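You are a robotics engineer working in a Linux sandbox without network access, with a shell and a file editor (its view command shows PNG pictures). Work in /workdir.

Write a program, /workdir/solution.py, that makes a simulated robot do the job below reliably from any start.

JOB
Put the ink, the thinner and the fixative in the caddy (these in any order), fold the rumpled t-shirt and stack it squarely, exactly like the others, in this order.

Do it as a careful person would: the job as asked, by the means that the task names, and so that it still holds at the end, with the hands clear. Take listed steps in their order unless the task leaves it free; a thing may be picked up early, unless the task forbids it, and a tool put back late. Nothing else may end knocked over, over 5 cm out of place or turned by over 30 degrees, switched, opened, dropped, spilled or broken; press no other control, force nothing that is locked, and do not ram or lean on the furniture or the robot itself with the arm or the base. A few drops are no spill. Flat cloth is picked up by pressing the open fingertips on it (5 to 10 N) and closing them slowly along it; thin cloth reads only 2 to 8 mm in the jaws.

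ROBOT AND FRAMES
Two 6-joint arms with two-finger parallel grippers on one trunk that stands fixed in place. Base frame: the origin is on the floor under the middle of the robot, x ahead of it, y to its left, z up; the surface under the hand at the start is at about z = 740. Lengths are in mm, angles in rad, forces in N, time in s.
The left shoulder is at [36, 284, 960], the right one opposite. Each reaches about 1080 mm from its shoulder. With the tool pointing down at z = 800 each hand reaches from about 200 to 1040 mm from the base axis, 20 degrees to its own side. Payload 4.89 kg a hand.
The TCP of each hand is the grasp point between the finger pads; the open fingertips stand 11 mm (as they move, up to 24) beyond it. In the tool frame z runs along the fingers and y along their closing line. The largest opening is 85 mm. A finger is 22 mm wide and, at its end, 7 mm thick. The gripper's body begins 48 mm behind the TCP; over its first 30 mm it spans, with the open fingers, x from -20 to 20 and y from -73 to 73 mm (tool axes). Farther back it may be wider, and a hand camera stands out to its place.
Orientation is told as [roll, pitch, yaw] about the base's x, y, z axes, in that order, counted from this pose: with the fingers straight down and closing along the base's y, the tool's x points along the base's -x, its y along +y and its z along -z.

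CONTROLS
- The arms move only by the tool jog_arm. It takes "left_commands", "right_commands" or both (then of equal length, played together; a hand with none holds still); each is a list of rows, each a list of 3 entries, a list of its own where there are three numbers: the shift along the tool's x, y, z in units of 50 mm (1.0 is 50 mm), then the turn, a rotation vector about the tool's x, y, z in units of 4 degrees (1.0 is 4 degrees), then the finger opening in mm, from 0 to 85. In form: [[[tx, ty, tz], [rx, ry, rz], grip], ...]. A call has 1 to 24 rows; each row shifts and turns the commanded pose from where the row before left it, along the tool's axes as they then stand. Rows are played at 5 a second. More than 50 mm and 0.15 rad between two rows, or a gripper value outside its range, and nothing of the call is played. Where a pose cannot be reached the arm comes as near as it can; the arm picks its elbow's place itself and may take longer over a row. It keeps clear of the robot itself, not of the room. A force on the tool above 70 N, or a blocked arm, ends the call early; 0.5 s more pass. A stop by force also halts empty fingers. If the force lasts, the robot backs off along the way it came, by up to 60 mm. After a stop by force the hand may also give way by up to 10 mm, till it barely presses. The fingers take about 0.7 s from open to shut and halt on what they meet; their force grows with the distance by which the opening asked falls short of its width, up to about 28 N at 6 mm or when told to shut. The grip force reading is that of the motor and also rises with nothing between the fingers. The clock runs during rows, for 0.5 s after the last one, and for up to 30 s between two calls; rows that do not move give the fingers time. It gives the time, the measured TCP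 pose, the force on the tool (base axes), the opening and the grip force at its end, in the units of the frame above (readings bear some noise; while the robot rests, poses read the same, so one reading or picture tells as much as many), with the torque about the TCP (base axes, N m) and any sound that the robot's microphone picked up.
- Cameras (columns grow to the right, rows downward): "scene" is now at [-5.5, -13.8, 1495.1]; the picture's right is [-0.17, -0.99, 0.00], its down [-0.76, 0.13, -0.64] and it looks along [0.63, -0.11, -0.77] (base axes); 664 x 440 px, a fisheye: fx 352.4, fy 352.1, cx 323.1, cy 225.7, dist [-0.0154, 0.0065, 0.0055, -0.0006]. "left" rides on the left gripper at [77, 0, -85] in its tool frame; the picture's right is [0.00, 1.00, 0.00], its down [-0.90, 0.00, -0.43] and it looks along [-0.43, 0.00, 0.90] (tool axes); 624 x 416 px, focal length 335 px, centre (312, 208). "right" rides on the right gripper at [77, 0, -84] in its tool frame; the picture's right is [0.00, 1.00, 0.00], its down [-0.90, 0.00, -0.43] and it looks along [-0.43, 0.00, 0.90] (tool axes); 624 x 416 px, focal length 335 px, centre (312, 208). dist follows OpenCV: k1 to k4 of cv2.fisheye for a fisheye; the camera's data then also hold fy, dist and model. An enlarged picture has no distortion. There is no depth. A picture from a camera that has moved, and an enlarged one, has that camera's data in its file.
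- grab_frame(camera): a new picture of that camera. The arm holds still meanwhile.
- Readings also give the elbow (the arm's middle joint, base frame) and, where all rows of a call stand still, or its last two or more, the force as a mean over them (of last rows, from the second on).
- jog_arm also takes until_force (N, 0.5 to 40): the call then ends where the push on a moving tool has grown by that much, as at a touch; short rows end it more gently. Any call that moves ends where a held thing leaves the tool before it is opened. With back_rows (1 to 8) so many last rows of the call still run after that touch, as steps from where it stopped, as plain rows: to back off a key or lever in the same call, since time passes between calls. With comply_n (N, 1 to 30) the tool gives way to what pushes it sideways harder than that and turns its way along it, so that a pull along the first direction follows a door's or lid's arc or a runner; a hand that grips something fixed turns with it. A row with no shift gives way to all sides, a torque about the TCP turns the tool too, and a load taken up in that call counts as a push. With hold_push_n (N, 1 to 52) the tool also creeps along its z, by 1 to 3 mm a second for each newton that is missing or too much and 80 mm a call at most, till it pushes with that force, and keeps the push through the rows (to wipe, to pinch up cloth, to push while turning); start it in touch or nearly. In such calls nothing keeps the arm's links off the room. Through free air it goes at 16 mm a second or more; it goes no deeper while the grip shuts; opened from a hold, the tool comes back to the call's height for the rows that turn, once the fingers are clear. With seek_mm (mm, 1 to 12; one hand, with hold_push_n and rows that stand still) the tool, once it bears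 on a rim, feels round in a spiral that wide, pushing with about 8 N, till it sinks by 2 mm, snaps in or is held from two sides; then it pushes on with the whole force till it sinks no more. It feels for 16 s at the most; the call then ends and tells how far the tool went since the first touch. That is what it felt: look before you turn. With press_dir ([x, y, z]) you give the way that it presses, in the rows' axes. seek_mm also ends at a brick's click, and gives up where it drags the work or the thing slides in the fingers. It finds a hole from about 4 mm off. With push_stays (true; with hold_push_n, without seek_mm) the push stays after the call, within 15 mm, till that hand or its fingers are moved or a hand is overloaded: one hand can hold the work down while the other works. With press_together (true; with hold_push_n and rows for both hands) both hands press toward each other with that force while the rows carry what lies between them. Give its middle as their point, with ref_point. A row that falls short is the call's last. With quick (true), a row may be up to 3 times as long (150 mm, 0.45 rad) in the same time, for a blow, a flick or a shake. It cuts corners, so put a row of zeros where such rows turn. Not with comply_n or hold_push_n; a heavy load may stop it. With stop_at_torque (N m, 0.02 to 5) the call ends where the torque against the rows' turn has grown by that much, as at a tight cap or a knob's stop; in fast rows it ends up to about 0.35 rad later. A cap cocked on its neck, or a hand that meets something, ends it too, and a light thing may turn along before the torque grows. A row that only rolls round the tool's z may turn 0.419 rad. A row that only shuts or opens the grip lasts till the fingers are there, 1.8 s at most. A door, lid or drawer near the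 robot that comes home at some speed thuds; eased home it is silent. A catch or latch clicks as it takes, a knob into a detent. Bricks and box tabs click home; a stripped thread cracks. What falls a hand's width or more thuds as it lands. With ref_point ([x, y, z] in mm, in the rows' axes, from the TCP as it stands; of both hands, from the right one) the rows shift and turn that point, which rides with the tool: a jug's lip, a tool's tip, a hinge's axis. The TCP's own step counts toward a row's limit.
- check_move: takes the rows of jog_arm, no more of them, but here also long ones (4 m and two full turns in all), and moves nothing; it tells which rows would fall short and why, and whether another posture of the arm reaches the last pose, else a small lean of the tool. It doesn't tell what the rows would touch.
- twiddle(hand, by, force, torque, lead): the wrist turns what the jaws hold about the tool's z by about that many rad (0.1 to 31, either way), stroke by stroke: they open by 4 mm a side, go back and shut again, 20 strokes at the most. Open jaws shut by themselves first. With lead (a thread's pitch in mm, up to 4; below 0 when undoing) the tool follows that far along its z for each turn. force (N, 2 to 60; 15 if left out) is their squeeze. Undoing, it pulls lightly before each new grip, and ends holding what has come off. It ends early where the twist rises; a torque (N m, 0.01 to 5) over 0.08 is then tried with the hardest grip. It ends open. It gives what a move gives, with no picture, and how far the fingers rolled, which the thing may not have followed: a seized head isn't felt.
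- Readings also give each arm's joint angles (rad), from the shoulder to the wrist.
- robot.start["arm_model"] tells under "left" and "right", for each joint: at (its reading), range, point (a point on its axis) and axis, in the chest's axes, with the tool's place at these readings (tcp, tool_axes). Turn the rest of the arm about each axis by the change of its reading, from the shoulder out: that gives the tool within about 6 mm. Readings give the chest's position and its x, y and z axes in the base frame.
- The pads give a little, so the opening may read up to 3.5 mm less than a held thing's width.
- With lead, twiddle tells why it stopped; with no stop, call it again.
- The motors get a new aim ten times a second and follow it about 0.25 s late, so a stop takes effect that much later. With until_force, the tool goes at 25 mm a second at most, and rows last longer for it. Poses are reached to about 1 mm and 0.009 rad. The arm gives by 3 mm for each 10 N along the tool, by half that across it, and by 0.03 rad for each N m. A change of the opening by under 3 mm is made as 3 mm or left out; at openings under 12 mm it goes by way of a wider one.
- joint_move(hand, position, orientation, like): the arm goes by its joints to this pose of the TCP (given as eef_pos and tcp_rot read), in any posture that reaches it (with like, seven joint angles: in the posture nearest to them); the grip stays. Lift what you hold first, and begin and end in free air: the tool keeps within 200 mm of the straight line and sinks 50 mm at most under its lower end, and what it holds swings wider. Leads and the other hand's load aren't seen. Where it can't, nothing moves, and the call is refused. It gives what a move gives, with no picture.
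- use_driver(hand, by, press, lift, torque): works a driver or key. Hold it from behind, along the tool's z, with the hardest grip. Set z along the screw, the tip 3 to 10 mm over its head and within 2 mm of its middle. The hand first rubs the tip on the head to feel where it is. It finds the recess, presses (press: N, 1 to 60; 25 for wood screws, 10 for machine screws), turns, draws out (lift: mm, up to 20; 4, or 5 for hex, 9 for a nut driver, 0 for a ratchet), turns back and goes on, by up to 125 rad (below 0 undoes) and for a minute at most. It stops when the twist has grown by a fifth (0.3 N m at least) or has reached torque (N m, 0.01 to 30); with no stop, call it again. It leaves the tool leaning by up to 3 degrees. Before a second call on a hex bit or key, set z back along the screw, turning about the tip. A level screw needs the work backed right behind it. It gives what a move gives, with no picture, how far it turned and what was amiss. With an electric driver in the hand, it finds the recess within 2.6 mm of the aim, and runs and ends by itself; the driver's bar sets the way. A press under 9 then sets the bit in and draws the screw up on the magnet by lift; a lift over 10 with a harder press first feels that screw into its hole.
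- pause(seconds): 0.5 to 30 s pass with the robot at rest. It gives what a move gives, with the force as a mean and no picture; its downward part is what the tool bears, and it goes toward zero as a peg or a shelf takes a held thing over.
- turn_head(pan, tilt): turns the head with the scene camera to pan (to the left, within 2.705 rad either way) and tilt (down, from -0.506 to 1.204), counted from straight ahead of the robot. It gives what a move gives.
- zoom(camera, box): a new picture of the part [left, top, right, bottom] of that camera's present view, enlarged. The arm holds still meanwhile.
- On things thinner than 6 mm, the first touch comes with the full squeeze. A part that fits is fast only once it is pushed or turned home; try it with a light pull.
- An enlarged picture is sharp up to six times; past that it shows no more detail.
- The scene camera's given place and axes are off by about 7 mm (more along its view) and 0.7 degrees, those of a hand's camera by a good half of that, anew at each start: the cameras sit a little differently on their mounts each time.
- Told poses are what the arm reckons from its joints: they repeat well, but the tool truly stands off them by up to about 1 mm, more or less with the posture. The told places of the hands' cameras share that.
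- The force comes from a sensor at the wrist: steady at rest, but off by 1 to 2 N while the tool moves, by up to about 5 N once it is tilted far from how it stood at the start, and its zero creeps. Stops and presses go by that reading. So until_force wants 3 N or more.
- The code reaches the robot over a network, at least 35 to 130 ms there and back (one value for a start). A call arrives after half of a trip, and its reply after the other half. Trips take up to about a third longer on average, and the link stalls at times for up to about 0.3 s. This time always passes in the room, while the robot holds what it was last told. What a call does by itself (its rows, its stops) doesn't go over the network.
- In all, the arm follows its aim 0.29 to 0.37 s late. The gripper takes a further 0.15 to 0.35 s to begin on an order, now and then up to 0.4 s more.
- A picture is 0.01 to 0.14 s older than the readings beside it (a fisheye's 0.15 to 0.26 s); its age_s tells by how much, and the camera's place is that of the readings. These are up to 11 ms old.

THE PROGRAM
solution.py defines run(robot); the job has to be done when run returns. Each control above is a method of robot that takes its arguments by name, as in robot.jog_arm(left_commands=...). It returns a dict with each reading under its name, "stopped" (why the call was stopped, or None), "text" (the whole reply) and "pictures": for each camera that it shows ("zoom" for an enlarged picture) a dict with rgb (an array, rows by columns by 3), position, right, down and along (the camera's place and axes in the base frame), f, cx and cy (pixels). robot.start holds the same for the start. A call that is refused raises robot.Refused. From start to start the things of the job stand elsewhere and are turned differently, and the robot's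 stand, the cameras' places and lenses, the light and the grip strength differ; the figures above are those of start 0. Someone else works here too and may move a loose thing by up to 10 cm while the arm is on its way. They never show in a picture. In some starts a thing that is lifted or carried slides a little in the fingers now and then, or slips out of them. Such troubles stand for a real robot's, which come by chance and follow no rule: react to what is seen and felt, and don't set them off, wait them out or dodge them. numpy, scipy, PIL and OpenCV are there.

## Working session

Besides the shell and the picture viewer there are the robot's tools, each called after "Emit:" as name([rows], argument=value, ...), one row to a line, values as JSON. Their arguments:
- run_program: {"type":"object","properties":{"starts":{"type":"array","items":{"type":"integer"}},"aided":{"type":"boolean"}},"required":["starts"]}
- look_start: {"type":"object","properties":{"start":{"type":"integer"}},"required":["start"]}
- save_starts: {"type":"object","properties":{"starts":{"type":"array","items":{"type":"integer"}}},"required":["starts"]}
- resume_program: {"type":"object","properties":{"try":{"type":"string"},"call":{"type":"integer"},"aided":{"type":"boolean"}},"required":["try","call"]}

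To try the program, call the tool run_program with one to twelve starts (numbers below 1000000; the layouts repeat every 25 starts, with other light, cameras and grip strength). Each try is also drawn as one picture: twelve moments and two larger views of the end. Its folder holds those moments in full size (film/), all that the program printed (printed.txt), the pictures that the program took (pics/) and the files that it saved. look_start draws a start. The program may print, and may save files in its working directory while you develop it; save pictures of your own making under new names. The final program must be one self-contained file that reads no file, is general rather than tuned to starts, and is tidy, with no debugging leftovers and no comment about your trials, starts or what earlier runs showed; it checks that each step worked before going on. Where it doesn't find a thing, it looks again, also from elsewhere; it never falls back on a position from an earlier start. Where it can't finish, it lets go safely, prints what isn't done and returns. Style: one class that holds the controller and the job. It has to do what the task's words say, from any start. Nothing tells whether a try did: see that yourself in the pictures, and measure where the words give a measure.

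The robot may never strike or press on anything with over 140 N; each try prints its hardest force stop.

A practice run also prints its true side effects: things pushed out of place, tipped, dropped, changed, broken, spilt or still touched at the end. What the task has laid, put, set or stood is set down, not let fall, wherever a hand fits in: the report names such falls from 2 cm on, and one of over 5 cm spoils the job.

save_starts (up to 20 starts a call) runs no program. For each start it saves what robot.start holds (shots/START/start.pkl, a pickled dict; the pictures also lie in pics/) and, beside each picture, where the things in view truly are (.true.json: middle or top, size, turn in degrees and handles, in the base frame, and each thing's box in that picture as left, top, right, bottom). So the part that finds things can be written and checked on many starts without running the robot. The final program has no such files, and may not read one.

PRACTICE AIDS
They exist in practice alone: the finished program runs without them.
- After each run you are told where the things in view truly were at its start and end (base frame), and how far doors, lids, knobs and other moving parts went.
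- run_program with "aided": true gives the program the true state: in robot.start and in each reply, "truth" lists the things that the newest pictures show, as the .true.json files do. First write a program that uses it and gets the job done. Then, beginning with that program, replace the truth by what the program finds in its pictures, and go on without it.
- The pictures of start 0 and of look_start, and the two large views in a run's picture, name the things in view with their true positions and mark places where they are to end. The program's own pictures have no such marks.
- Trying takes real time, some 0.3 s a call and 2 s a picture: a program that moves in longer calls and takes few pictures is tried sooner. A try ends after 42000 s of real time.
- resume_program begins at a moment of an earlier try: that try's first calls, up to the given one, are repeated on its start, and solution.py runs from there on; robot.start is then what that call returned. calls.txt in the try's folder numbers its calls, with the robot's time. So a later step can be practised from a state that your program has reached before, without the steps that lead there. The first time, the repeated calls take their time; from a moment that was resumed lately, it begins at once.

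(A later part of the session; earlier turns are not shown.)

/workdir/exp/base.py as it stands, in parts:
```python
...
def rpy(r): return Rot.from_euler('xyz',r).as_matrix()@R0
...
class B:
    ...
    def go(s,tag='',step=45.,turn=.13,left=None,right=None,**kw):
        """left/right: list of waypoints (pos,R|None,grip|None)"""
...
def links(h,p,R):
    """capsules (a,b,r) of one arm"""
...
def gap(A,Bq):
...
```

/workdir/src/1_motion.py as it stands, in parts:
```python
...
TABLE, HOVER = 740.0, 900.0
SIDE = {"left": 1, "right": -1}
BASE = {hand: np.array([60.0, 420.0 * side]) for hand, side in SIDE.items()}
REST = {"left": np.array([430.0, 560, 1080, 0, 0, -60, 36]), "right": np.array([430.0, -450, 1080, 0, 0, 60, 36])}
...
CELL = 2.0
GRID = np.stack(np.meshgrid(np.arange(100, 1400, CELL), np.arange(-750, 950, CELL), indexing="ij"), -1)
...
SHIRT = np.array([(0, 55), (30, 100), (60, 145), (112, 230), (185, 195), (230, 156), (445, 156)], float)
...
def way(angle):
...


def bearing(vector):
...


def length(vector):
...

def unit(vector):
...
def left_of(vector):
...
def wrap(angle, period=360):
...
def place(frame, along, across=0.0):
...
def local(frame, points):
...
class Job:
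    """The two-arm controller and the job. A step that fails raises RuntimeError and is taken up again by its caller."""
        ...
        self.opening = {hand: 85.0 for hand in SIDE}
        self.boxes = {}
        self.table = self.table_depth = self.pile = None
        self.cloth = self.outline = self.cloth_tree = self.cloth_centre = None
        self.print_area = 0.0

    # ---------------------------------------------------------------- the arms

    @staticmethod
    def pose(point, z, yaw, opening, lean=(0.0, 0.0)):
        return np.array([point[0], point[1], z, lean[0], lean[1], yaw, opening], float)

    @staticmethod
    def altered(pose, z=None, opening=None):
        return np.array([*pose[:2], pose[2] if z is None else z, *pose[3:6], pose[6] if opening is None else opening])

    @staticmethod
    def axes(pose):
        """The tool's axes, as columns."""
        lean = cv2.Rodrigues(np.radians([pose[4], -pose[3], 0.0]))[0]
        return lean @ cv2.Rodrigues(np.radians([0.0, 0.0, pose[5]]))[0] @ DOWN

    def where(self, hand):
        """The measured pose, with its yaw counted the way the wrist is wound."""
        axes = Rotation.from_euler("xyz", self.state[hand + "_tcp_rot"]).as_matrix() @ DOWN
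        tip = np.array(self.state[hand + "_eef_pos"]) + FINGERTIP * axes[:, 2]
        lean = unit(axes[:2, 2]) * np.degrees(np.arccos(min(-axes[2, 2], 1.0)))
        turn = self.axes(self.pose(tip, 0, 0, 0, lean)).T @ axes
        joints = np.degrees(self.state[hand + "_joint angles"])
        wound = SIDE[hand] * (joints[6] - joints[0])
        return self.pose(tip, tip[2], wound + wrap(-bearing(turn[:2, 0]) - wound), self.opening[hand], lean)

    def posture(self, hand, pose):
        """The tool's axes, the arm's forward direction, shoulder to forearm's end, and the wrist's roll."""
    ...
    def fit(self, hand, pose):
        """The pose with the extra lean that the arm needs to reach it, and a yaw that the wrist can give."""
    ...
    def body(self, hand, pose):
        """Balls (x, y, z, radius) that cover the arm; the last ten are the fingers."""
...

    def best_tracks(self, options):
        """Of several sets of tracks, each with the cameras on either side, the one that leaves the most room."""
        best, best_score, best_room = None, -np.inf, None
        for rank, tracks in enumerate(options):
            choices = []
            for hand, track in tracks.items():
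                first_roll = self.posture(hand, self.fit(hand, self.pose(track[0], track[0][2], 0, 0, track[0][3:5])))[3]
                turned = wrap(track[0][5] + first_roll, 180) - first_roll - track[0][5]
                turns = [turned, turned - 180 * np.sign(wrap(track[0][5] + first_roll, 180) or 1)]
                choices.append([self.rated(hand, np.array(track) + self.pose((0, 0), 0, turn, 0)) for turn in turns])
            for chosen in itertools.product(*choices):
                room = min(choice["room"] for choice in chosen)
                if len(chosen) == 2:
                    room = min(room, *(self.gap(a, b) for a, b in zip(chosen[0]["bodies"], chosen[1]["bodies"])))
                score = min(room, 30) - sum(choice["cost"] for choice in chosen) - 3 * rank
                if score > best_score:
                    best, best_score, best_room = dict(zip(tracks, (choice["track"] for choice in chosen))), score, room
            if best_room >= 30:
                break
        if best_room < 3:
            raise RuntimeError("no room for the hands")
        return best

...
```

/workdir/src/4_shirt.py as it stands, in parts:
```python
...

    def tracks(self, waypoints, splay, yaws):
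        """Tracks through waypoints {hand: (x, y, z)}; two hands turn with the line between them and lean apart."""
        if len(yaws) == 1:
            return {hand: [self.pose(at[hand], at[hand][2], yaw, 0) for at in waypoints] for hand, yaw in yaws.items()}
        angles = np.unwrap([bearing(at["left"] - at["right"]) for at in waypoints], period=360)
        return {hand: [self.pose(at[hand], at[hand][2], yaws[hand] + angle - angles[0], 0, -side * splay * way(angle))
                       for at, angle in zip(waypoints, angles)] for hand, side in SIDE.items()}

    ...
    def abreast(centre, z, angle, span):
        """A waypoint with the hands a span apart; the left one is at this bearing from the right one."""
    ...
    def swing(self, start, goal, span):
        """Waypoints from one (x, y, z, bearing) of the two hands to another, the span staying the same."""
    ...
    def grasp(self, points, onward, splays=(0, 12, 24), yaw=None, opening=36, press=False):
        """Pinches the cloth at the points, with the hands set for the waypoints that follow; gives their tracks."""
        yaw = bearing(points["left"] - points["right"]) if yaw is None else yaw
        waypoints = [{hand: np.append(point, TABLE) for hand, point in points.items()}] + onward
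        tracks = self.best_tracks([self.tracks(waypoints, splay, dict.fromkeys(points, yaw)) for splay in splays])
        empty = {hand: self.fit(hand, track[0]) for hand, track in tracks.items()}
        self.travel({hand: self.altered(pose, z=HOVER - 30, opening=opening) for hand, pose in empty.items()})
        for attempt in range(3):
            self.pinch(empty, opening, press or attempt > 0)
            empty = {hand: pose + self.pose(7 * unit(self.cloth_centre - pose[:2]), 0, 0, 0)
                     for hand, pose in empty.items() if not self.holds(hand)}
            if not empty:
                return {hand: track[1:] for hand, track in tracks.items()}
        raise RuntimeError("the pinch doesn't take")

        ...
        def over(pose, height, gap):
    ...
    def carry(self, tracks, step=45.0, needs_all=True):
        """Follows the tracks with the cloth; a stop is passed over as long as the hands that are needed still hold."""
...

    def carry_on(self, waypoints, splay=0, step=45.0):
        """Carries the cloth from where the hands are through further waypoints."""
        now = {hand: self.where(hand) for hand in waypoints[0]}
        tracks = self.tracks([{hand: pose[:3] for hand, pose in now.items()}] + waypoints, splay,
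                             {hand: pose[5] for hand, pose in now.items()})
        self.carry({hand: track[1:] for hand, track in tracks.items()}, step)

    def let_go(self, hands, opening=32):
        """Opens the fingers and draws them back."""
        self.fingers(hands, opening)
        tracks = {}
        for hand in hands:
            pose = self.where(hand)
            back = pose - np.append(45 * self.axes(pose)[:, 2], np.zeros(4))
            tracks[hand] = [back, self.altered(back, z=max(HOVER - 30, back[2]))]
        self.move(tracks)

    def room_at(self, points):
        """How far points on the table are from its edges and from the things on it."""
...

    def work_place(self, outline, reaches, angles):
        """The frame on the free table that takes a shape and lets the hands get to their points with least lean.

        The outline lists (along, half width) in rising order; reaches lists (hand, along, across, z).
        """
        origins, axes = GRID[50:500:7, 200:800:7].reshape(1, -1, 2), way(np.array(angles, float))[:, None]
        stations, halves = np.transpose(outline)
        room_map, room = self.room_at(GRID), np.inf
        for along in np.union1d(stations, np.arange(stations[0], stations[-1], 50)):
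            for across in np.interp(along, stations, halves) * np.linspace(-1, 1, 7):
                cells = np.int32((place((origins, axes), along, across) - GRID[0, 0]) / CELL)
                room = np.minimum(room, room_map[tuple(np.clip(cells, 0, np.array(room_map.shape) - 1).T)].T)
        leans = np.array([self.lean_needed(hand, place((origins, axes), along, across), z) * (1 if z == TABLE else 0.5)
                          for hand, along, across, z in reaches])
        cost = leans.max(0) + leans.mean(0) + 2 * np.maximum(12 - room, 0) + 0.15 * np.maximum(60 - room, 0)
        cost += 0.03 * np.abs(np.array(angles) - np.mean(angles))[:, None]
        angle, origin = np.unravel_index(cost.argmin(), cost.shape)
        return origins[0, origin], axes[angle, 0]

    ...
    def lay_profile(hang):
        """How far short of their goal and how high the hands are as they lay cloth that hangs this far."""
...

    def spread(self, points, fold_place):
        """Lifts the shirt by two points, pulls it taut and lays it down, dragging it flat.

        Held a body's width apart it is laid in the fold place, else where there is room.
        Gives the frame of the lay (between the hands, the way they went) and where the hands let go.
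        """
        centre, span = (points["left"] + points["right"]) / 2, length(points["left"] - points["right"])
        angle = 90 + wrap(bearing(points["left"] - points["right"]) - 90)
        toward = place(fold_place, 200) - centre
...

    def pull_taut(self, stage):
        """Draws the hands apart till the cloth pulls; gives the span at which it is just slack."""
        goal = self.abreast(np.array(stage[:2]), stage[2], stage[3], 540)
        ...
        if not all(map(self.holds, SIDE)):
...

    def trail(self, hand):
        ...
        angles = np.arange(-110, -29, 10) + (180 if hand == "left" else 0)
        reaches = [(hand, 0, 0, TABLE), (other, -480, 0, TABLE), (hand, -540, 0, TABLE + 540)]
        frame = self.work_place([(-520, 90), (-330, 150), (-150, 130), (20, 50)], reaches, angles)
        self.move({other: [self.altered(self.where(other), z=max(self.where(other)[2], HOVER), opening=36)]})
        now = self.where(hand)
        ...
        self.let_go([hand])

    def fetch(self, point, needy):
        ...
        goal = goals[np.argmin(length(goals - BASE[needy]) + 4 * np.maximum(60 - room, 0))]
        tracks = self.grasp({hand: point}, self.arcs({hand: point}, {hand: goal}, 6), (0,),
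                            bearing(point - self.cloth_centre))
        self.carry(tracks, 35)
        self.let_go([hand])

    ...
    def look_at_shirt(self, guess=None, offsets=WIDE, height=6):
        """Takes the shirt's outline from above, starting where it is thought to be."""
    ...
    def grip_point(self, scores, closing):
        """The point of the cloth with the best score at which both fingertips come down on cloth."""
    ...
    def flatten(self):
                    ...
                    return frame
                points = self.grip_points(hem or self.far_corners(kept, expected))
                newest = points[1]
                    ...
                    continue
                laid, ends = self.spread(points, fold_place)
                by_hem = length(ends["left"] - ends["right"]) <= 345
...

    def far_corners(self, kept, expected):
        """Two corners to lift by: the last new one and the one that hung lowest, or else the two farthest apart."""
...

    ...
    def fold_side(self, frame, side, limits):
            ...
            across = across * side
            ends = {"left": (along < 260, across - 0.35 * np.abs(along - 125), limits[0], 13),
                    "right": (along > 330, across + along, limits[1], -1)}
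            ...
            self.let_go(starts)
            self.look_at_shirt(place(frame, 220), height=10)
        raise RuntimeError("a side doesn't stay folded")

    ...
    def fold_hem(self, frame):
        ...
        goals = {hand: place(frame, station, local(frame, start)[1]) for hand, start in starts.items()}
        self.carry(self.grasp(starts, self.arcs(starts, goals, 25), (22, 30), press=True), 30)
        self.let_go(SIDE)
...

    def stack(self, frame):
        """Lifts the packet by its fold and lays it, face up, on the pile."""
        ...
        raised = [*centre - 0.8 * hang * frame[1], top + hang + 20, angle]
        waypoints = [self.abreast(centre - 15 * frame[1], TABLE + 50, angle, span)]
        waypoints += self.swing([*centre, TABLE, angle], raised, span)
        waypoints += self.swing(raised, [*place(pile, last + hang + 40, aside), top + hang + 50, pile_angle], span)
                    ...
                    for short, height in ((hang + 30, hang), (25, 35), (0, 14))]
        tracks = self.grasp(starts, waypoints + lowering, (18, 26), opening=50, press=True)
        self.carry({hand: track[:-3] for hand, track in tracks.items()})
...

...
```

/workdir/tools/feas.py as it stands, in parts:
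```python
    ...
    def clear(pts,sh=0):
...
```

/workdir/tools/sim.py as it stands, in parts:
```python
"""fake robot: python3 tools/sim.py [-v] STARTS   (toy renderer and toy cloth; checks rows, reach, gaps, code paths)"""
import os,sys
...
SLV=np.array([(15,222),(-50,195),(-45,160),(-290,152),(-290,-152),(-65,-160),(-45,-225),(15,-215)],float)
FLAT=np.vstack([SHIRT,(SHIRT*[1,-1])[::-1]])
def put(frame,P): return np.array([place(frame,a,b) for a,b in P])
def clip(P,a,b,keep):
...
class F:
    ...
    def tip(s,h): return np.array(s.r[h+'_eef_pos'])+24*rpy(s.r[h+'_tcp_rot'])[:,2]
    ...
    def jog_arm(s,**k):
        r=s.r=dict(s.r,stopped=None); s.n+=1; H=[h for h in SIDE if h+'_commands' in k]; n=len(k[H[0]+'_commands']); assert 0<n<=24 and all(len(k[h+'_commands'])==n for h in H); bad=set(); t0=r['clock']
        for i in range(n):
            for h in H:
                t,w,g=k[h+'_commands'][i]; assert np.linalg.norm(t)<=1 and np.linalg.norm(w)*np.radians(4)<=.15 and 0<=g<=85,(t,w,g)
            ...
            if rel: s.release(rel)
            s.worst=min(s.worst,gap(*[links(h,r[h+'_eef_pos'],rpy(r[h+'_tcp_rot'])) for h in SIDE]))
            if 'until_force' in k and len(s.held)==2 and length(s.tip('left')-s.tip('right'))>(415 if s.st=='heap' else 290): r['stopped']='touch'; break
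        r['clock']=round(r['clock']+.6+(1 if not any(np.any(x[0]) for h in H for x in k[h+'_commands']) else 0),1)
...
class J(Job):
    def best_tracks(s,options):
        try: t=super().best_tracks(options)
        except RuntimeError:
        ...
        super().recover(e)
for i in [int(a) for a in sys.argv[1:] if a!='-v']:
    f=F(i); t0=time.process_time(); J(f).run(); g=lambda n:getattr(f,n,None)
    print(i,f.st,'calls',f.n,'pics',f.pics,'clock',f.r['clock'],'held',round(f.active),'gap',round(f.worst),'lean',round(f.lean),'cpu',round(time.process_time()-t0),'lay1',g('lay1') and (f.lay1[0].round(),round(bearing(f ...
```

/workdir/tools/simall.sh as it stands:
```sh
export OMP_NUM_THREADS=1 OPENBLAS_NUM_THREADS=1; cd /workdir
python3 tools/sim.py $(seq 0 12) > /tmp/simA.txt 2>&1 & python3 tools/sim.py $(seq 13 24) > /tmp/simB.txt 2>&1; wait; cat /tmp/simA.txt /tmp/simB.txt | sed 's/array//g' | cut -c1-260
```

```bash
cd /workdir; cp -r src /tmp/src_bak0; python3 - <<'EOF'
import re
p='src/1_motion.py'; s=open(p).read()
a=s.index("    def best_tracks(self, options):"); 
s=s[:a]+'''    def choose(self, options, twists=(0,)):
        """Of several sets of tracks, each with the cameras on either side, the best one, and the room that it leaves."""
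        best, best_score, best_room = None, -np.inf, None
        for tracks in options:
            choices = []
            for hand, track in tracks.items():
                unturned = self.posture(hand, self.fit(hand, self.pose(track[0], track[0][2], 0, 0, track[0][3:5])))[3]
                roll = wrap(track[0][5] + unturned, 180)
                turns = np.array([roll, roll - np.copysign(180, roll)]) - unturned - track[0][5]
                choices.append([self.rated(hand, track, turn, twist) for turn in turns for twist in twists])
            for chosen in itertools.product(*choices):
                room, cost = min(choice["room"] for choice in chosen), sum(choice["cost"] for choice in chosen)
                if len(chosen) == 2 and min(room, 30) - cost > best_score:
                    room = min(room, *map(self.gap, chosen[0]["bodies"], chosen[1]["bodies"]))
                score = min(room, 30) + 5 * min(room - 8, 0) - cost
                if score > best_score:
                    best, best_score, best_room = dict(zip(tracks, (choice["track"] for choice in chosen))), score, room
            if best_score > 22:
                break
        return best, best_room

    def best_tracks(self, options, twists=(0,)):
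        tracks, room = self.choose(options, twists)
        if room < 3:
            raise RuntimeError("no room for the hands")
        return tracks

    def rated(self, hand, track, turn, twist):
        """A track turned so that both fingertips meet the table at its start, with its room and its drawbacks."""
        for twist in twist + np.array(sorted(range(-90, 91, 5), key=abs)):
            turned = np.array(track) + self.pose((0, 0), 0, turn + twist, 0)
            if abs(self.axes(self.fit(hand, turned[0]))[2, 1]) < 0.09:
                break
        fitted = np.array([self.fit(hand, pose) for pose in turned])
        bodies = [self.body(hand, pose) for pose in fitted]
        unwound, lean = np.abs(fitted[:, 5] - turned[:, 5]), length(fitted[0, 3:5])
        cost = unwound[0] + 0.3 * unwound.max() + 0.01 * abs(turned[0, 5] - REST[hand][5]) + 0.15 * (abs(twist) + lean)
        room = min(*map(self.headroom, bodies), 5 * (62 - length(fitted[:, 3:5]).max()))
        return {"track": list(turned), "bodies": bodies, "room": room, "cost": cost}

    def lean_needed(self, hand, points, z):
        """The lean with which a hand reaches these points at a height; large where it can't."""
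        ranges = np.arange(600, 1101, 25.0)
        leans = [length(self.fit("left", self.pose(BASE["left"] + [r, 0], z, 0, 0))[3:5]) for r in ranges]
        distance = length(points - BASE[hand])
        return np.interp(distance, ranges, leans) + np.maximum(distance - 1050, 0) + np.maximum(280 - distance, 0)
'''
open(p,'w').write(s)

p='src/4_shirt.py'; s=open(p).read()
def sub(start,end,new):
    global s
    a=s.index(start); b=s.index(end,a); s=s[:a]+new+s[b:]
sub("    def tracks(self","    @staticmethod\n    def abreast",'''    def tracks(self, waypoints, splay, yaws=None):
        """Tracks through waypoints {hand: (x, y, z)}; two hands turn with the line between them and lean apart."""
        if len(waypoints[0]) == 1:
            return {hand: [self.pose(at[hand], at[hand][2], yaws[hand], 0) for at in waypoints] for hand in waypoints[0]}
        angles = np.unwrap([bearing(at["left"] - at["right"]) for at in waypoints], period=360)
        yaws = yaws or dict.fromkeys(SIDE, angles[0])
        return {hand: [self.pose(at[hand], at[hand][2], yaws[hand] + angle - angles[0], 0, -side * splay * way(angle))
                       for at, angle in zip(waypoints, angles)] for hand, side in SIDE.items()}

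''')
sub("    @staticmethod\n    def arcs","        empty = {hand: self.fit(hand, track[0])",'''    @staticmethod
    def arcs(starts, goals, end_height):
        """Waypoints that turn a flap over."""
        def on_arc(start, goal, angle):
            height = end_height * angle / np.pi + max(0.3 * length(goal - start), 32) * np.sin(angle)
            return np.append(start + (goal - start) * (1 - np.cos(angle)) / 2, TABLE + height)

        return [{hand: on_arc(starts[hand], goals[hand], angle) for hand in starts}
                for angle in np.linspace(0, np.pi, 7)]

    def grasp(self, plans, splays=(0, 12, 24), yaw=None, opening=36, press=False):
        """Pinches the cloth at the first waypoint of the plan that suits the hands best; gives the tracks from there."""
        yaws = None if yaw is None else dict.fromkeys(SIDE, yaw)
        options = [self.tracks(plan, splay, yaws) for splay in splays for plan in plans]
        tracks = self.best_tracks(options, (0,) if splays[0] else (0, -40, 40))
''')
sub("    def carry_on(","    def let_go",'''    def carry_on(self, waypoints):
        """Carries the cloth from where the hands are through further waypoints."""
        def room(tracks):
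            bodies = [[self.body(hand, self.fit(hand, pose)) for pose in track[1:]] for hand, track in tracks.items()]
            return min(20, *map(self.headroom, sum(bodies, [])), *(map(self.gap, *bodies) if len(bodies) == 2 else ()))

        now = {hand: self.where(hand) for hand in waypoints[0]}
        waypoints = [{hand: pose[:3] for hand, pose in now.items()}] + waypoints
        yaws = {hand: pose[5] for hand, pose in now.items()}
        tracks = max((self.tracks(waypoints, splay, yaws) for splay in (0, 12, 24, -12)), key=room)
        self.carry({hand: track[1:] for hand, track in tracks.items()})

''')
sub("    def work_place(","    @staticmethod\n    def lay_profile",'''    def work_place(self, outline, stages, angles):
        """The frame on the free table that takes a shape and suits the hands best for the work on it.

        The outline lists (along, half width) in rising order. A stage is the splays that it allows and the plans by
        which it can be done, with their waypoints given in the frame.
        """
        origins, axes = GRID[50:500:7, 200:800:7].reshape(-1, 2), way(np.array(angles, float))
        frames = origins[None], axes[:, None]
        stations, halves = np.transpose(outline)
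        room_map, room = self.room_at(GRID), np.inf
        for along in np.union1d(stations, np.arange(stations[0], stations[-1], 50)):
            for across in np.interp(along, stations, halves) * np.linspace(-1, 1, 7):
                cells = np.int32((place(frames, along, across) - GRID[0, 0]) / CELL)
                room = np.minimum(room, room_map[tuple(np.clip(cells, 0, np.array(room_map.shape) - 1).T)].T)

        def lean(plan):
            return np.max([self.lean_needed(hand, place(frames, along, across), z) * (1 if z < HOVER else 0.5)
                           for at in plan for hand, (along, across, z) in at.items()], axis=0)

        def hands_room(frame, splays, plans):
            plans = [[{hand: np.append(place(frame, *point[:2]), point[2]) for hand, point in at.items()}
                      for at in plan] for plan in plans]
            return self.choose([self.tracks(plan, splay, dict.fromkeys(SIDE, bearing(frame[1])) if len(plan[0]) == 1
                                            else None) for splay in splays for plan in plans])[1]

        leans = np.array([np.min([lean(plan) for plan in plans], axis=0) for _, plans in stages])
        cost = leans.max(0) + leans.mean(0) + 2 * np.maximum(12 - room, 0) + 0.15 * np.maximum(60 - room, 0)
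        cost += 0.03 * np.abs(np.array(angles) - np.mean(angles))[:, None]
        cramp, tried = np.zeros_like(cost), {}
        while len(tried) < 120:
            angle, origin = np.unravel_index((cost + cramp).argmin(), cost.shape)
            if (angle, origin) in tried:
                break
            lack = 25 - min(25, *(hands_room((origins[origin], axes[angle]), *stage) for stage in stages))
            distance = length(origins - origins[origin]) + 250 * length(axes - axes[angle])[:, None]
            cramp = np.maximum(cramp, 1.5 * (lack - 0.6 * distance))
            tried[angle, origin] = cost[angle, origin] + 1.5 * lack
        angle, origin = min(tried, key=tried.get)
        return origins[origin], axes[angle]

    @staticmethod
    def level(*places):
        """A plan with the hands side by side in a frame, from places (along, half span, height)."""
        return [{hand: (along, side * half, TABLE + height) for hand, side in SIDE.items()}
                for along, half, height in places]

    def fold_place(self, angles=range(-85, 21, 5)):
        """Where the shirt is to lie flat, from its collar toward its hem."""
        stages = [((0, 24), [self.level((-54, 145, 477), (428, 145, 7))]),
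                  ((22, 30), [self.level((417, 72, 0), (62, 72, 27))])]
        for side in (1, -1):
            flap = [((130, side * sleeve, TABLE), (430, side * hem, TABLE)) for sleeve, hem in ((215, 140), (-18, 43))]
            stages.append(((0, 24), [[dict(zip(SIDE, at[::order])) for at in flap] for order in (1, -1)]))
        return self.work_place([(-25, 55), *SHIRT], stages, angles)

    def sleeves_place(self):
        """Where the shirt is laid by its sleeves: the frame between the hands as they let go."""
        stages = [((0, 24), [self.level(*places)]) for places in (((-367, 215, 362), (0, 215, 7)), ((-290, 145, 0),))]
        return self.work_place([(-340, 170), (-130, 170), (-80, 235), (20, 235)], stages, range(-70, 21, 10))

''')
sub("    def spread(","    def pull_taut",'''    def spread(self, points, by_hem, fold_place):
        """Lifts the shirt by two points, pulls it taut and lays it down, dragging it flat.

        Held a body's width apart it is laid in the fold place, else where there is room.
        Gives the frame of the lay (between the hands, the way they went) and where the hands let go.
        """
        centre, span = (points["left"] + points["right"]) / 2, length(points["left"] - points["right"])
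        angle = 90 + wrap(bearing(points["left"] - points["right"]) - 90)
        toward = np.array([600.0, 60.0]) - centre
        stage = [*centre + unit(toward) * min(length(toward), 200), TABLE + 490, np.clip(angle, 40, 130)]
        lift = [self.abreast(centre, TABLE + height, angle, span) for height in (0, 90)]
        lift += self.swing([*centre, TABLE + 90, angle], stage, span)
        lays = {True: ((place(fold_place, 428), fold_place[1]), 440), False: (self.sleeves_place(), 325)}

        def laying(frame, hang, span):
            turned = bearing(frame[1]) + 90
            profile = self.lay_profile(hang)
            return (self.swing(stage, [*place(frame, -profile[0][0]), TABLE + 477, turned], span)
                    + [self.abreast(place(frame, -short), z, turned, span) for short, z in profile])

        tracks = self.grasp([lift + laying(*lays[by_hem], 290 if by_hem else 425)])
        self.carry({hand: track[:len(lift) - 1] for hand, track in tracks.items()})
        span = self.pull_taut(stage)
        frame, hang = lays[span < 345]
        self.carry_on([self.abreast(np.array(stage[:2]), stage[2], stage[3], span)] + laying(frame, hang, span))
        ends = {hand: self.where(hand)[:2] for hand in SIDE}
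        self.let_go(SIDE)
        return frame, ends

''')
s=s.replace('''        reaches = [(hand, 0, 0, TABLE), (other, -480, 0, TABLE), (hand, -540, 0, TABLE + 540)]
        frame = self.work_place([(-520, 90), (-330, 150), (-150, 130), (20, 50)], reaches, angles)
''','''        plans = [{hand: (-540, 0, TABLE + 540)}, {hand: (0, 0, TABLE)}], [{other: (-480, 0, TABLE)}]
        outline = [(-520, 90), (-330, 150), (-150, 130), (20, 50)]
        frame = self.work_place(outline, [((0,), [plan]) for plan in plans], angles)
''')
s=s.replace('''        tracks = self.grasp({hand: point}, self.arcs({hand: point}, {hand: goal}, 6), (0,),
                            bearing(point - self.cloth_centre))
        self.carry(tracks, 35)
''','''        self.carry(self.grasp([self.arcs({hand: point}, {hand: goal}, 8)], (0,), bearing(point - self.cloth_centre)), 35)
''')
s=s.replace("laid, ends = self.spread(points, fold_place)","laid, ends = self.spread(points, bool(hem), fold_place)")
s=s.replace("self.far_corners(kept, expected)","self.far_corners(kept)").replace("def far_corners(self, kept, expected)","def far_corners(self, kept)")
sub("            ends = {\"left\": (along < 260","            self.look_at_shirt(place(frame, 220), height=10)",'''            starts, goals = [], []
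            for part, scores, limit, slack in ((along < 260, across - 0.35 * np.abs(along - 125), limits[0], 13),
                                               (along > 330, across + along, limits[1], -1)):
                if across[part].max() > limit + 30:
                    starts.append(self.grip_point(scores - 1000 * ~part, left_of(frame[1])))
                    station, offset = local(frame, starts[-1])
                    goals.append(place(frame, station, side * (2 * limit + slack) - offset))
            if not starts:
                return
            plans = [self.arcs(dict(zip(hands, starts)), dict(zip(hands, goals)), 14)
                     for hands in itertools.permutations(SIDE, len(starts))]
            tracks = self.grasp(plans, yaw=bearing(frame[1]))
            self.carry(tracks, 30, needs_all=False)
            self.let_go(tracks)
''')
s=s.replace("self.grasp(starts, self.arcs(starts, goals, 25), (22, 30), press=True)","self.grasp([self.arcs(starts, goals, 27)], (22, 30), press=True)")
s=s.replace('''        waypoints = [self.abreast(centre - 15 * frame[1], TABLE + 50, angle, span)]
''','''        waypoints = [self.abreast(centre - back * frame[1], TABLE + height, angle, span)
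                     for back, height in ((0, 0), (15, 50))]
''')
s=s.replace("self.grasp(starts, waypoints + lowering, (18, 26), opening=50, press=True)","self.grasp([waypoints + lowering], (18, 26), opening=50, press=True)")
open(p,'w').write(s)

p='tools/sim.py'; s=open(p).read()
s=s.replace("def best_tracks(s,options):\n        try: t=super().best_tracks(options)","def best_tracks(s,options,twists=(0,)):\n        try: t=super().best_tracks(options,twists)")
s=s.replace("        for i in range(n):\n","        if 'until_force' in k and len(H)==2:\n            k=dict(k,**{h+'_commands':[[np.array(t)/8,np.array(w)/8,g] for t,w,g in k[h+'_commands'] for _ in range(8)] for h in H}); n*=8\n        for i in range(n):\n")
s=s.replace("(415 if s.st=='heap' else 290)","(440 if s.st=='heap' else 310)")
open(p,'w').write(s)
EOF
cat > /tmp/tp.py <<'EOF'
import sys
src=open('/workdir/tools/sim.py').read().split('for i in [int(a)')[0]; exec(src)
for i in map(int,sys.argv[1:]):
    f=F(i); j=Job(f); j.table=f.tab; j.table_depth=800; j.boxes={'pile':(f.pile,np.array([114,99.]),785),'caddy':(f.cad,np.array([81,39.]),820)}
    log=[]; oc=j.choose
    def ch(o,t=(0,)):
        r=oc(o,t); log.append(r); return r
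    j.choose=ch; t0=time.process_time(); fp=j.fold_place(); n=len(log)//4; t1=time.process_time()
    def rooms(fr,n):
        out=[]
        for k in range(0,len(log),n):
            out.append(log[k:k+n])
        return out
    # stage rooms for the winner
    def win(fr,n,along):
        best=min(rooms(fr,n),key=lambda g:length((g[0][0]['left'][-1][:2]+g[0][0]['right'][-1][:2])/2-place(fr,along))+abs(wrap(bearing(g[0][0]['left'][-1][:2]-g[0][0]['right'][-1][:2])-90-bearing(fr[1]))))
        return [(round(r),round(max(length(j.fit(h,p)[3:5]) for h in t for p in t[h] if p[2]<900))) for t,r in best]
    w=win(fp,4,428); room=j.room_at(put(fp,FLAT)).min(); log.clear(); sp=j.sleeves_place()
    print(i,'fold',fp[0].round(),round(bearing(fp[1])),'n',n,round(t1-t0,1),'s',w,'tab',round(room),'| slv',sp[0].round(),round(bearing(sp[1])),len(log)//2,win(sp,2,0),round(j.room_at(put(sp,SLV)).min()),flush=True)
EOF
export OMP_NUM_THREADS=1 OPENBLAS_NUM_THREADS=1; python3 /tmp/tp.py $(seq 0 12) > /tmp/a.txt 2>&1 & python3 /tmp/tp.py $(seq 13 24) > /tmp/b.txt 2>&1; wait; cat /tmp/a.txt /tmp/b.txt
```

```text
0 fold [382. 210.] 0 n 5 0.9 s [(72, 0), (53, 22), (45, 11), (27, 10)] tab 18 | slv [774. 308.] -30 3 [(31, 0), (65, 0)] 83
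1 fold [340. 280.] -10 n 17 2.4 s [(72, 0), (53, 22), (57, 20), (25, 0)] tab 51 | slv [732. 294.] -20 7 [(55, 0), (65, 0)] 78
2 fold [760. 392.] -80 n 8 3.5 s [(16, 24), (15, 22), (37, 30), (41, 0)] tab 20 | slv [1012.  168.] -10 1 [(55, 18), (36, 0)] 56
3 fold [368. 350.] -45 n 6 0.9 s [(29, 0), (53, 22), (65, 0), (36, 0)] tab 41 | slv [690. 154.] -30 1 [(56, 0), (65, 0)] 79
4 fold [368. 210.] -5 n 11 1.6 s [(72, 0), (53, 22), (29, 9), (24, 1)] tab 13 | slv [732. 266.] -30 5 [(25, 0), (65, 0)] 88
5 fold [788. 392.] -80 n 13 3.3 s [(15, 32), (36, 25), (44, 35), (10, 24)] tab 0 | slv [816. 378.] -20 1 [(67, 0), (65, 0)] 80
6 fold [368. 224.] 0 n 7 1.2 s [(72, 0), (35, 22), (51, 12), (31, 9)] tab 21 | slv [746. 322.] -20 9 [(61, 0), (65, 0)] 82
7 fold [438.  28.] -5 n 1 0.6 s [(72, 0), (53, 22), (58, 17), (40, 0)] tab 74 | slv [788. -42.] -30 1 [(64, 0), (65, 0)] 76
8 fold [382. 224.] 5 n 37 4.7 s [(69, 4), (53, 22), (59, 14), (27, 18)] tab 27 | slv [760. 294.] -30 4 [(35, 0), (65, 0)] 93
9 fold [326. 392.] -45 n 17 1.4 s [(26, 0), (28, 22), (65, 0), (41, 0)] tab 35 | slv [676. 224.] -30 6 [(29, 24), (65, 0)] 103
10 fold [382. 392.] -45 n 2 0.8 s [(35, 0), (27, 22), (49, 25), (43, 0)] tab 43 | slv [732. 266.] -30 3 [(38, 0), (65, 0)] 86
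11 fold [368. 252.] -35 n 5 1.3 s [(72, 0), (37, 22), (49, 24), (27, 24)] tab 47 | slv [802. 392.] -20 3 [(52, 0), (65, 0)] 57
12 fold [354. 350.] -45 n 1 0.6 s [(32, 0), (32, 22), (65, 0), (38, 0)] tab 46 | slv [676. 182.] -30 1 [(53, 0), (65, 0)] 81
13 fold [368. 308.] 10 n 16 3.4 s [(52, 22), (43, 35), (26, 34), (22, 0)] tab 15 | slv [746. 378.] -20 4 [(27, 0), (65, 0)] 90
14 fold [382. 196.] 5 n 3 0.7 s [(66, 1), (53, 22), (49, 8), (34, 13)] tab 27 | slv [788. 322.] -30 3 [(31, 0), (65, 0)] 89
15 fold [340. 364.] -40 n 2 0.7 s [(29, 0), (50, 22), (62, 4), (45, 0)] tab 25 | slv [704. 238.] -30 1 [(35, 0), (65, 0)] 71
16 fold [368. 140.] 5 n 2 0.8 s [(72, 0), (53, 22), (35, 0), (36, 3)] tab 62 | slv [718. 112.] -30 1 [(54, 0), (65, 0)] 79
17 fold [368. 126.] 10 n 2 0.7 s [(72, 0), (53, 22), (51, 0), (29, 6)] tab 23 | slv [704. 252.] -30 1 [(26, 0), (65, 0)] 71
18 fold [410. 280.] -5 n 26 5.1 s [(70, 3), (36, 22), (35, 30), (23, 24)] tab 14 | slv [732. 322.] -20 3 [(52, 0), (65, 0)] 79
19 fold [396. 308.] -45 n 2 0.6 s [(30, 0), (32, 22), (65, 0), (45, 0)] tab 62 | slv [690. 126.] -30 1 [(63, 0), (65, 0)] 72
20 fold [382. 154.] 5 n 14 1.8 s [(72, 0), (53, 22), (28, 0), (28, 7)] tab 49 | slv [760. 140.] -30 1 [(36, 0), (65, 0)] 84
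21 fold [774. 308.] -85 n 8 2.7 s [(18, 33), (33, 22), (45, 26), (34, 0)] tab 11 | slv [970.   0.] 0 1 [(68, 5), (31, 0)] 40
22 fold [410. 350.] -35 n 39 7.3 s [(26, 0), (39, 22), (50, 24), (26, 0)] tab 45 | slv [760. 280.] -30 4 [(27, 0), (65, 0)] 93
23 fold [508.  56.] -10 n 12 2.9 s [(66, 7), (35, 23), (22, 36), (13, 29)] tab 22 | slv [928. -14.] 0 1 [(72, 0), (28, 0)] 48
24 fold [312. 392.] -40 n 16 1.4 s [(23, 0), (33, 22), (62, 4), (29, 0)] tab 49 | slv [662. 238.] -30 7 [(28, 24), (65, 0)] 104
```

```bash
cd /workdir; time bash tools/simall.sh
```

```text
   plan folding room 7 unwound [0, 0] 
0 done calls 119 pics 38 clock 262.2 held 59 gap 7 lean 22 cpu 13 lay1 (([775., 308.]), -30) lay2 (([811., 209.]), 0) bot [-3.0, 48.0, -52.0] [-96.   -0.7]
/workdir/tools/sim.py:61: RuntimeWarning: invalid value encountered in arccos
  if tp[2]<760: s.lean=max(s.lean,np.degrees(np.arccos(-Rm[2,2])))
1 done calls 119 pics 38 clock 268.0 held 59 gap 35 lean 42 cpu 15 lay1 (([732., 295.]), -20) lay2 (([762., 205.]), -10) bot [-53.0, -3.0, 47.0] [-96.6   0.4]
   plan sleeves room 13 unwound [0, 0] 
   plan folding room 4 unwound [0, 0] 
    ['Traceback (most recent call last):', '  File "<string>", line 1085, in fold_hem', '  File "<string>", line 208, in move'] folding
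Not done: the t-shirt is not folded and stacked ().
The arms are not back at rest (the arms would meet).
2 folding calls 110 pics 35 clock 233.6 held 52 gap 8 lean 32 cpu 22 lay1 (([1012.,   97.]), 0) lay2 (([849., -30.]), -80) bot [53.0, -47.0, 3.0] None
   plan folding room 53 unwound [0, 22] 
3 done calls 118 pics 38 clock 250.6 held 61 gap 40 lean 22 cpu 10 lay1 (([689., 168.]), -30) lay2 (([672.,  48.]), -45) bot [-3.0, -53.0, 47.0] [-96.8  -0.3]
4 done calls 119 pics 38 clock 264.2 held 60 gap 30 lean 42 cpu 13 lay1 (([732., 280.]), -30) lay2 (([795., 174.]), -5) bot [47.0, -3.0, -53.0] [-96.   -0.5]
   plan sleeves room 10 unwound [0, 0] 
   plan folding room 11 unwound [0, 0] 
    ['Traceback (most recent call last):', '  File "<string>", line 1085, in fold_hem', '  File "<string>", line 208, in move'] folding
Not done: the t-shirt is not folded and stacked ().
The arms are not back at rest (the arms would meet).
5 folding calls 100 pics 32 clock 220.6 held 51 gap 9 lean 27 cpu 16 lay1 (([815., 380.]), -20) lay2 (([849., -16.]), -80) bot [-2.0, 48.0, -52.0] None
   plan heap room 15 unwound [0, 0] 
   plan folding room 7 unwound [0, 0] 
6 done calls 119 pics 38 clock 265.4 held 59 gap 7 lean 22 cpu 13 lay1 (([774., 306.]), -30) lay2 (([796., 224.]), 0) bot [-53.0, -3.0, 47.0] [-95.8  -0.1]
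7 done calls 138 pics 44 clock 281.8 held 66 gap 14 lean 23 cpu 14 lay1 (([788., -41.]), -30) lay2 (([864.,  -9.]), -5) bot [-2.0, 48.0, -52.0] [-96.7  -1.2]
8 done calls 117 pics 38 clock 251.8 held 60 gap 35 lean 35 cpu 27 lay1 (([760., 296.]), -30) lay2 (([767., 169.]), -15) bot [-51.0, -1.0, 49.0] [-96.8  -0.4]
9 done calls 117 pics 38 clock 255.4 held 61 gap 32 lean 22 cpu 12 lay1 (([676., 211.]), -30) lay2 (([640., 118.]), -40) bot [-2.0, 48.0, -52.0] [-97.   -0.1]
10 done calls 117 pics 38 clock 257.8 held 60 gap 39 lean 22 cpu 13 lay1 (([732., 265.]), -30) lay2 (([682., 117.]), -40) bot [47.0, -52.0, -2.0] [-96.1   0. ]
11 done calls 117 pics 38 clock 256.4 held 59 gap 36 lean 26 cpu 14 lay1 (([801., 391.]), -20) lay2 (([677.,  35.]), -35) bot [-50.0, 51.0, 1.0] [-81.   -0.1]
   plan folding room 45 unwound [0, 26] 
12 done calls 118 pics 38 clock 252.0 held 60 gap 45 lean 22 cpu 12 lay1 (([676., 183.]), -30) lay2 (([643.,  61.]), -45) bot [48.0, -52.0, -2.0] [-95.9  -0. ]
/workdir/tools/sim.py:61: RuntimeWarning: invalid value encountered in arccos
  if tp[2]<760: s.lean=max(s.lean,np.degrees(np.arccos(-Rm[2,2])))
13 done calls 117 pics 38 clock 264.4 held 59 gap 26 lean 35 cpu 21 lay1 (([746., 378.]), -20) lay2 (([789., 383.]), 10) bot [3.0, -47.0, 53.0] [-96.3   0.2]
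14 done calls 120 pics 38 clock 272.2 held 60 gap 21 lean 22 cpu 11 lay1 (([787., 321.]), -30) lay2 (([808., 235.]), 5) bot [2.0, 52.0, -47.0] [-96.6  -0.1]
15 done calls 117 pics 38 clock 256.8 held 60 gap 28 lean 22 cpu 10 lay1 (([704., 238.]), -30) lay2 (([668.,  89.]), -40) bot [-53.0, 47.0, -3.0] [-96.8  -0.4]
16 done calls 117 pics 38 clock 249.8 held 60 gap 6 lean 22 cpu 11 lay1 (([718., 127.]), -30) lay2 (([794., 177.]), 5) bot [49.0, -51.0, -2.0] [-97.  -0.]
17 done calls 119 pics 38 clock 270.0 held 60 gap 3 lean 22 cpu 11 lay1 (([760., 294.]), -30) lay2 (([809., 189.]), 5) bot [-53.0, -3.0, 47.0] [-97.1   0. ]
   plan folding room 34 unwound [0, 26] 
18 done calls 118 pics 38 clock 262.8 held 60 gap 29 lean 31 cpu 27 lay1 (([731., 323.]), -20) lay2 (([810.,  69.]), -55) bot [-3.0, -52.0, 47.0] [-95.8  -0.3]
19 done calls 118 pics 38 clock 248.4 held 60 gap 68 lean 22 cpu 10 lay1 (([690., 141.]), -30) lay2 (([685.,   6.]), -45) bot [47.0, -3.0, -53.0] [-96.1  -0. ]
20 done calls 118 pics 38 clock 253.0 held 60 gap 4 lean 22 cpu 15 lay1 (([760., 155.]), -30) lay2 (([808., 191.]), 5) bot [48.0, -2.0, -52.0] [-96.1  -1. ]
   plan sleeves room 12 unwound [0, 0] 
21 done calls 133 pics 41 clock 279.2 held 74 gap 6 lean 34 cpu 23 lay1 (([969.,   0.]), 0) lay2 (([ 812., -118.]), -85) bot [47.0, -3.0, -53.0] [-95.3  -0.6]
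   plan folding room 46 unwound [0, 27] 
22 done calls 118 pics 38 clock 254.4 held 59 gap 39 lean 23 cpu 35 lay1 (([760., 266.]), -30) lay2 (([820., -21.]), -60) bot [48.0, -52.0, -2.0] [-96.2   0. ]
   plan folding room 14 unwound [0, 0] 
23 done calls 127 pics 41 clock 264.4 held 60 gap 14 lean 39 cpu 29 lay1 (([942.,  -0.]), 0) lay2 (([930., -17.]), -10) bot [-3.0, -53.0, 47.0] [-95.4   0.2]
24 done calls 117 pics 38 clock 251.8 held 61 gap 26 lean 22 cpu 15 lay1 (([690., 224.]), -30) lay2 (([648., 146.]), -35) bot [48.0, -52.0, -2.0] [-96.4  -0. ]
real	3m39.792s
user	6m41.073s
sys	0m9.315s
```

```bash
cd /workdir; python3 - <<'EOF'
p='tools/sim.py'; s=open(p).read()
s=s.replace("            s.worst=min(s.worst,gap(*[links(h,r[h+'_eef_pos'],rpy(r[h+'_tcp_rot'])) for h in SIDE]))\n",
"""            gg=gap(*[links(h,r[h+'_eef_pos'],rpy(r[h+'_tcp_rot'])) for h in SIDE])
            if gg<s.worst:
                import inspect; s.worst=gg; s.at=('/'.join(f.function for f in inspect.stack(0)[2:7][::-1]),i,n,[s.tip(h).round() for h in SIDE])
""")
s=s.replace("g('end') and f.end[0],flush=True)","g('end') and f.end[0],flush=True)\n    if f.worst<20: print('      worst',f.at)")
s=s.replace("np.arccos(-Rm[2,2])","np.arccos(min(1,-Rm[2,2]))")
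open(p,'w').write(s)
EOF
export OMP_NUM_THREADS=1 OPENBLAS_NUM_THREADS=1; python3 tools/sim.py 0 2 5 7 > /tmp/a.txt 2>&1 & python3 tools/sim.py 16 17 20 21 > /tmp/b.txt 2>&1; wait; cat /tmp/a.txt /tmp/b.txt | sed 's/array//g' | cut -c1-200; grep -n "def links" -A22 exp/base.py
```

```text
   plan folding room 7 unwound [0, 0] 
0 done calls 119 pics 38 clock 262.2 held 59 gap 7 lean 22 cpu 12 lay1 (([775., 308.]), -30) lay2 (([811., 209.]), 0) bot [-3.0, 48.0, -52.0] [-96.   -0.7]
      worst ('fold_and_stack/fold_sides/fold_side/carry/move', 2, 11, [([818., 326., 772.]), ([503., 361., 806.])])
   plan sleeves room 13 unwound [0, 0] 
   plan folding room 4 unwound [0, 0] 
    ['Traceback (most recent call last):', '  File "<string>", line 1085, in fold_hem', '  File "<string>", line 208, in move'] folding
Not done: the t-shirt is not folded and stacked ().
The arms are not back at rest (the arms would meet).
2 folding calls 110 pics 35 clock 233.6 held 52 gap 8 lean 32 cpu 22 lay1 (([1012.,   97.]), 0) lay2 (([849., -30.]), -80) bot [53.0, -47.0, 3.0] None
      worst ('run/fold_and_stack/fold_hem/carry/move', 17, 18, [([854., 347., 767.]), ([712., 322., 767.])])
   plan sleeves room 10 unwound [0, 0] 
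   plan folding room 11 unwound [0, 0] 
    ['Traceback (most recent call last):', '  File "<string>", line 1085, in fold_hem', '  File "<string>", line 208, in move'] folding
Not done: the t-shirt is not folded and stacked ().
The arms are not back at rest (the arms would meet).
5 folding calls 100 pics 32 clock 220.6 held 51 gap 9 lean 27 cpu 16 lay1 (([815., 380.]), -20) lay2 (([849., -16.]), -80) bot [-2.0, 48.0, -52.0] None
      worst ('flatten/spread/carry_on/carry/move', 13, 24, [([ 910.,  485., 1217.]), ([ 619.,  433., 1217.])])
7 done calls 138 pics 44 clock 281.8 held 66 gap 14 lean 23 cpu 13 lay1 (([788., -41.]), -30) lay2 (([864.,  -9.]), -5) bot [-2.0, 48.0, -52.0] [-96.7  -1.2]
      worst ('fold_sides/fold_side/grasp/travel/move', 1, 4, [([ 541., -183.,  898.]), ([ 861., -150.,  870.])])
16 done calls 117 pics 38 clock 249.8 held 60 gap 6 lean 22 cpu 11 lay1 (([718., 127.]), -30) lay2 (([794., 177.]), 5) bot [49.0, -51.0, -2.0] [-97.  -0.]
      worst ('fold_sides/fold_side/grasp/travel/move', 18, 19, [([792., 317., 870.]), ([474., 359., 870.])])
17 done calls 119 pics 38 clock 270.0 held 60 gap 3 lean 22 cpu 12 lay1 (([760., 294.]), -30) lay2 (([809., 189.]), 5) bot [-53.0, -3.0, 47.0] [-97.1   0. ]
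      worst ('fold_sides/fold_side/grasp/travel/move', 18, 19, [([806., 330., 870.]), ([482., 371., 871.])])
20 done calls 118 pics 38 clock 253.0 held 60 gap 4 lean 22 cpu 14 lay1 (([760., 155.]), -30) lay2 (([808., 191.]), 5) bot [48.0, -2.0, -52.0] [-96.1  -1. ]
      worst ('fold_sides/fold_side/grasp/travel/move', 18, 19, [([805., 332., 870.]), ([486., 372., 870.])])
   plan sleeves room 12 unwound [0, 0] 
21 done calls 133 pics 41 clock 279.2 held 74 gap 6 lean 34 cpu 20 lay1 (([969.,   0.]), 0) lay2 (([ 812., -118.]), -85) bot [47.0, -3.0, -53.0] [-95.3  -0.6]
      worst ('run/fold_and_stack/fold_hem/let_go/move', 2, 3, [([870., 258., 870.]), ([691., 244., 870.])])
103:def links(h,p,R):
104-    """capsules (a,b,r) of one arm"""
105-    s=SIDE[h]; q,_=ik(h,p,R); a0=-s*q[0]; f=np.array([np.cos(a0),np.sin(a0),0]); inn=s*np.array([f[1],-f[0],0])
106-    o=np.array([60,420*s,960.]); el=o+425*(np.sin(q[1])*f+np.cos(q[1])*Z); w1=el+392*(np.sin(q[1]+q[3])*f+np.cos(q[1]+q[3])*Z)
107-    p=np.asarray(p,float); x,y,z=R.T; w=p-242*z; w2=w1+134*inn
108-    return [(o+138*inn,el+138*inn,62),(el,el+150*inn,65),(el+7*inn,w1+7*inn,48),(w1-10*inn,w2+10*inn,48),(w2,w,48),(w-20*z,p-100*z,45),
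109-            (p-65*z+35*y,p-65*z-35*y,24),(p-50*z,p+14*z,16),(p-95*z+60*x,p-95*z+85*x,25),(p-110*z-30*x,p-110*z-50*x,22)]
110-def gap(A,Bq):
111-    t=np.linspace(0,1,12)[:,None]; f=lambda L:(np.concatenate([a+(b-a)*t for a,b,r in L]),np.repeat([r for a,b,r in L],12))
112-    (a,ra),(b,rb)=f(A),f(Bq); return (np.linalg.norm(a[:,None]-b[None],axis=2)-ra[:,None]-rb[None]).min()
113-def project(p,Q):
114-    d=np.asarray(Q,float)-np.asarray(p['position']); x=d@np.asarray(p['right']); y=d@np.asarray(p['down']); z=np.maximum(d@np.asarray(p['along']),1)
115-    return np.stack([p['cx']+p['f']*x/z,p['cy']+p['f']*y/z],-1)
116-def things(r): return r.get('truth') or []
117-def bottles(b):
118-    T={o['name']:o for o in things(b.robot.start)}; c=np.array(T['caddy']['centre'],float); a=np.radians(T['caddy']['yaw']); e=np.array([np.cos(a),np.sin(a),0])
119-    pos={n:np.array(T[n]['centre'],float) for n in('ink','thinner','fixative')}
120-    for k,n in enumerate(list(pos)):
121-        p=pos.pop(n); t=c+e*48*(k-1); h=max(SIDE,key=lambda h:min(ik(h,P(q,860),down(0))[1] for q in(p,t)))
122-        yaw=(az(e)+90)%180-90
123-        def room(y):
124-            d=down(y)[:,1]; return min([200]+[np.linalg.norm((p+d*s-q)[:2]) for q in pos.values() for s in(-55,-25,25,55)])
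125-        y=max(range(-90,91,15),key=lambda y:min(room(y),60)-abs(y-yaw)*.02)
```

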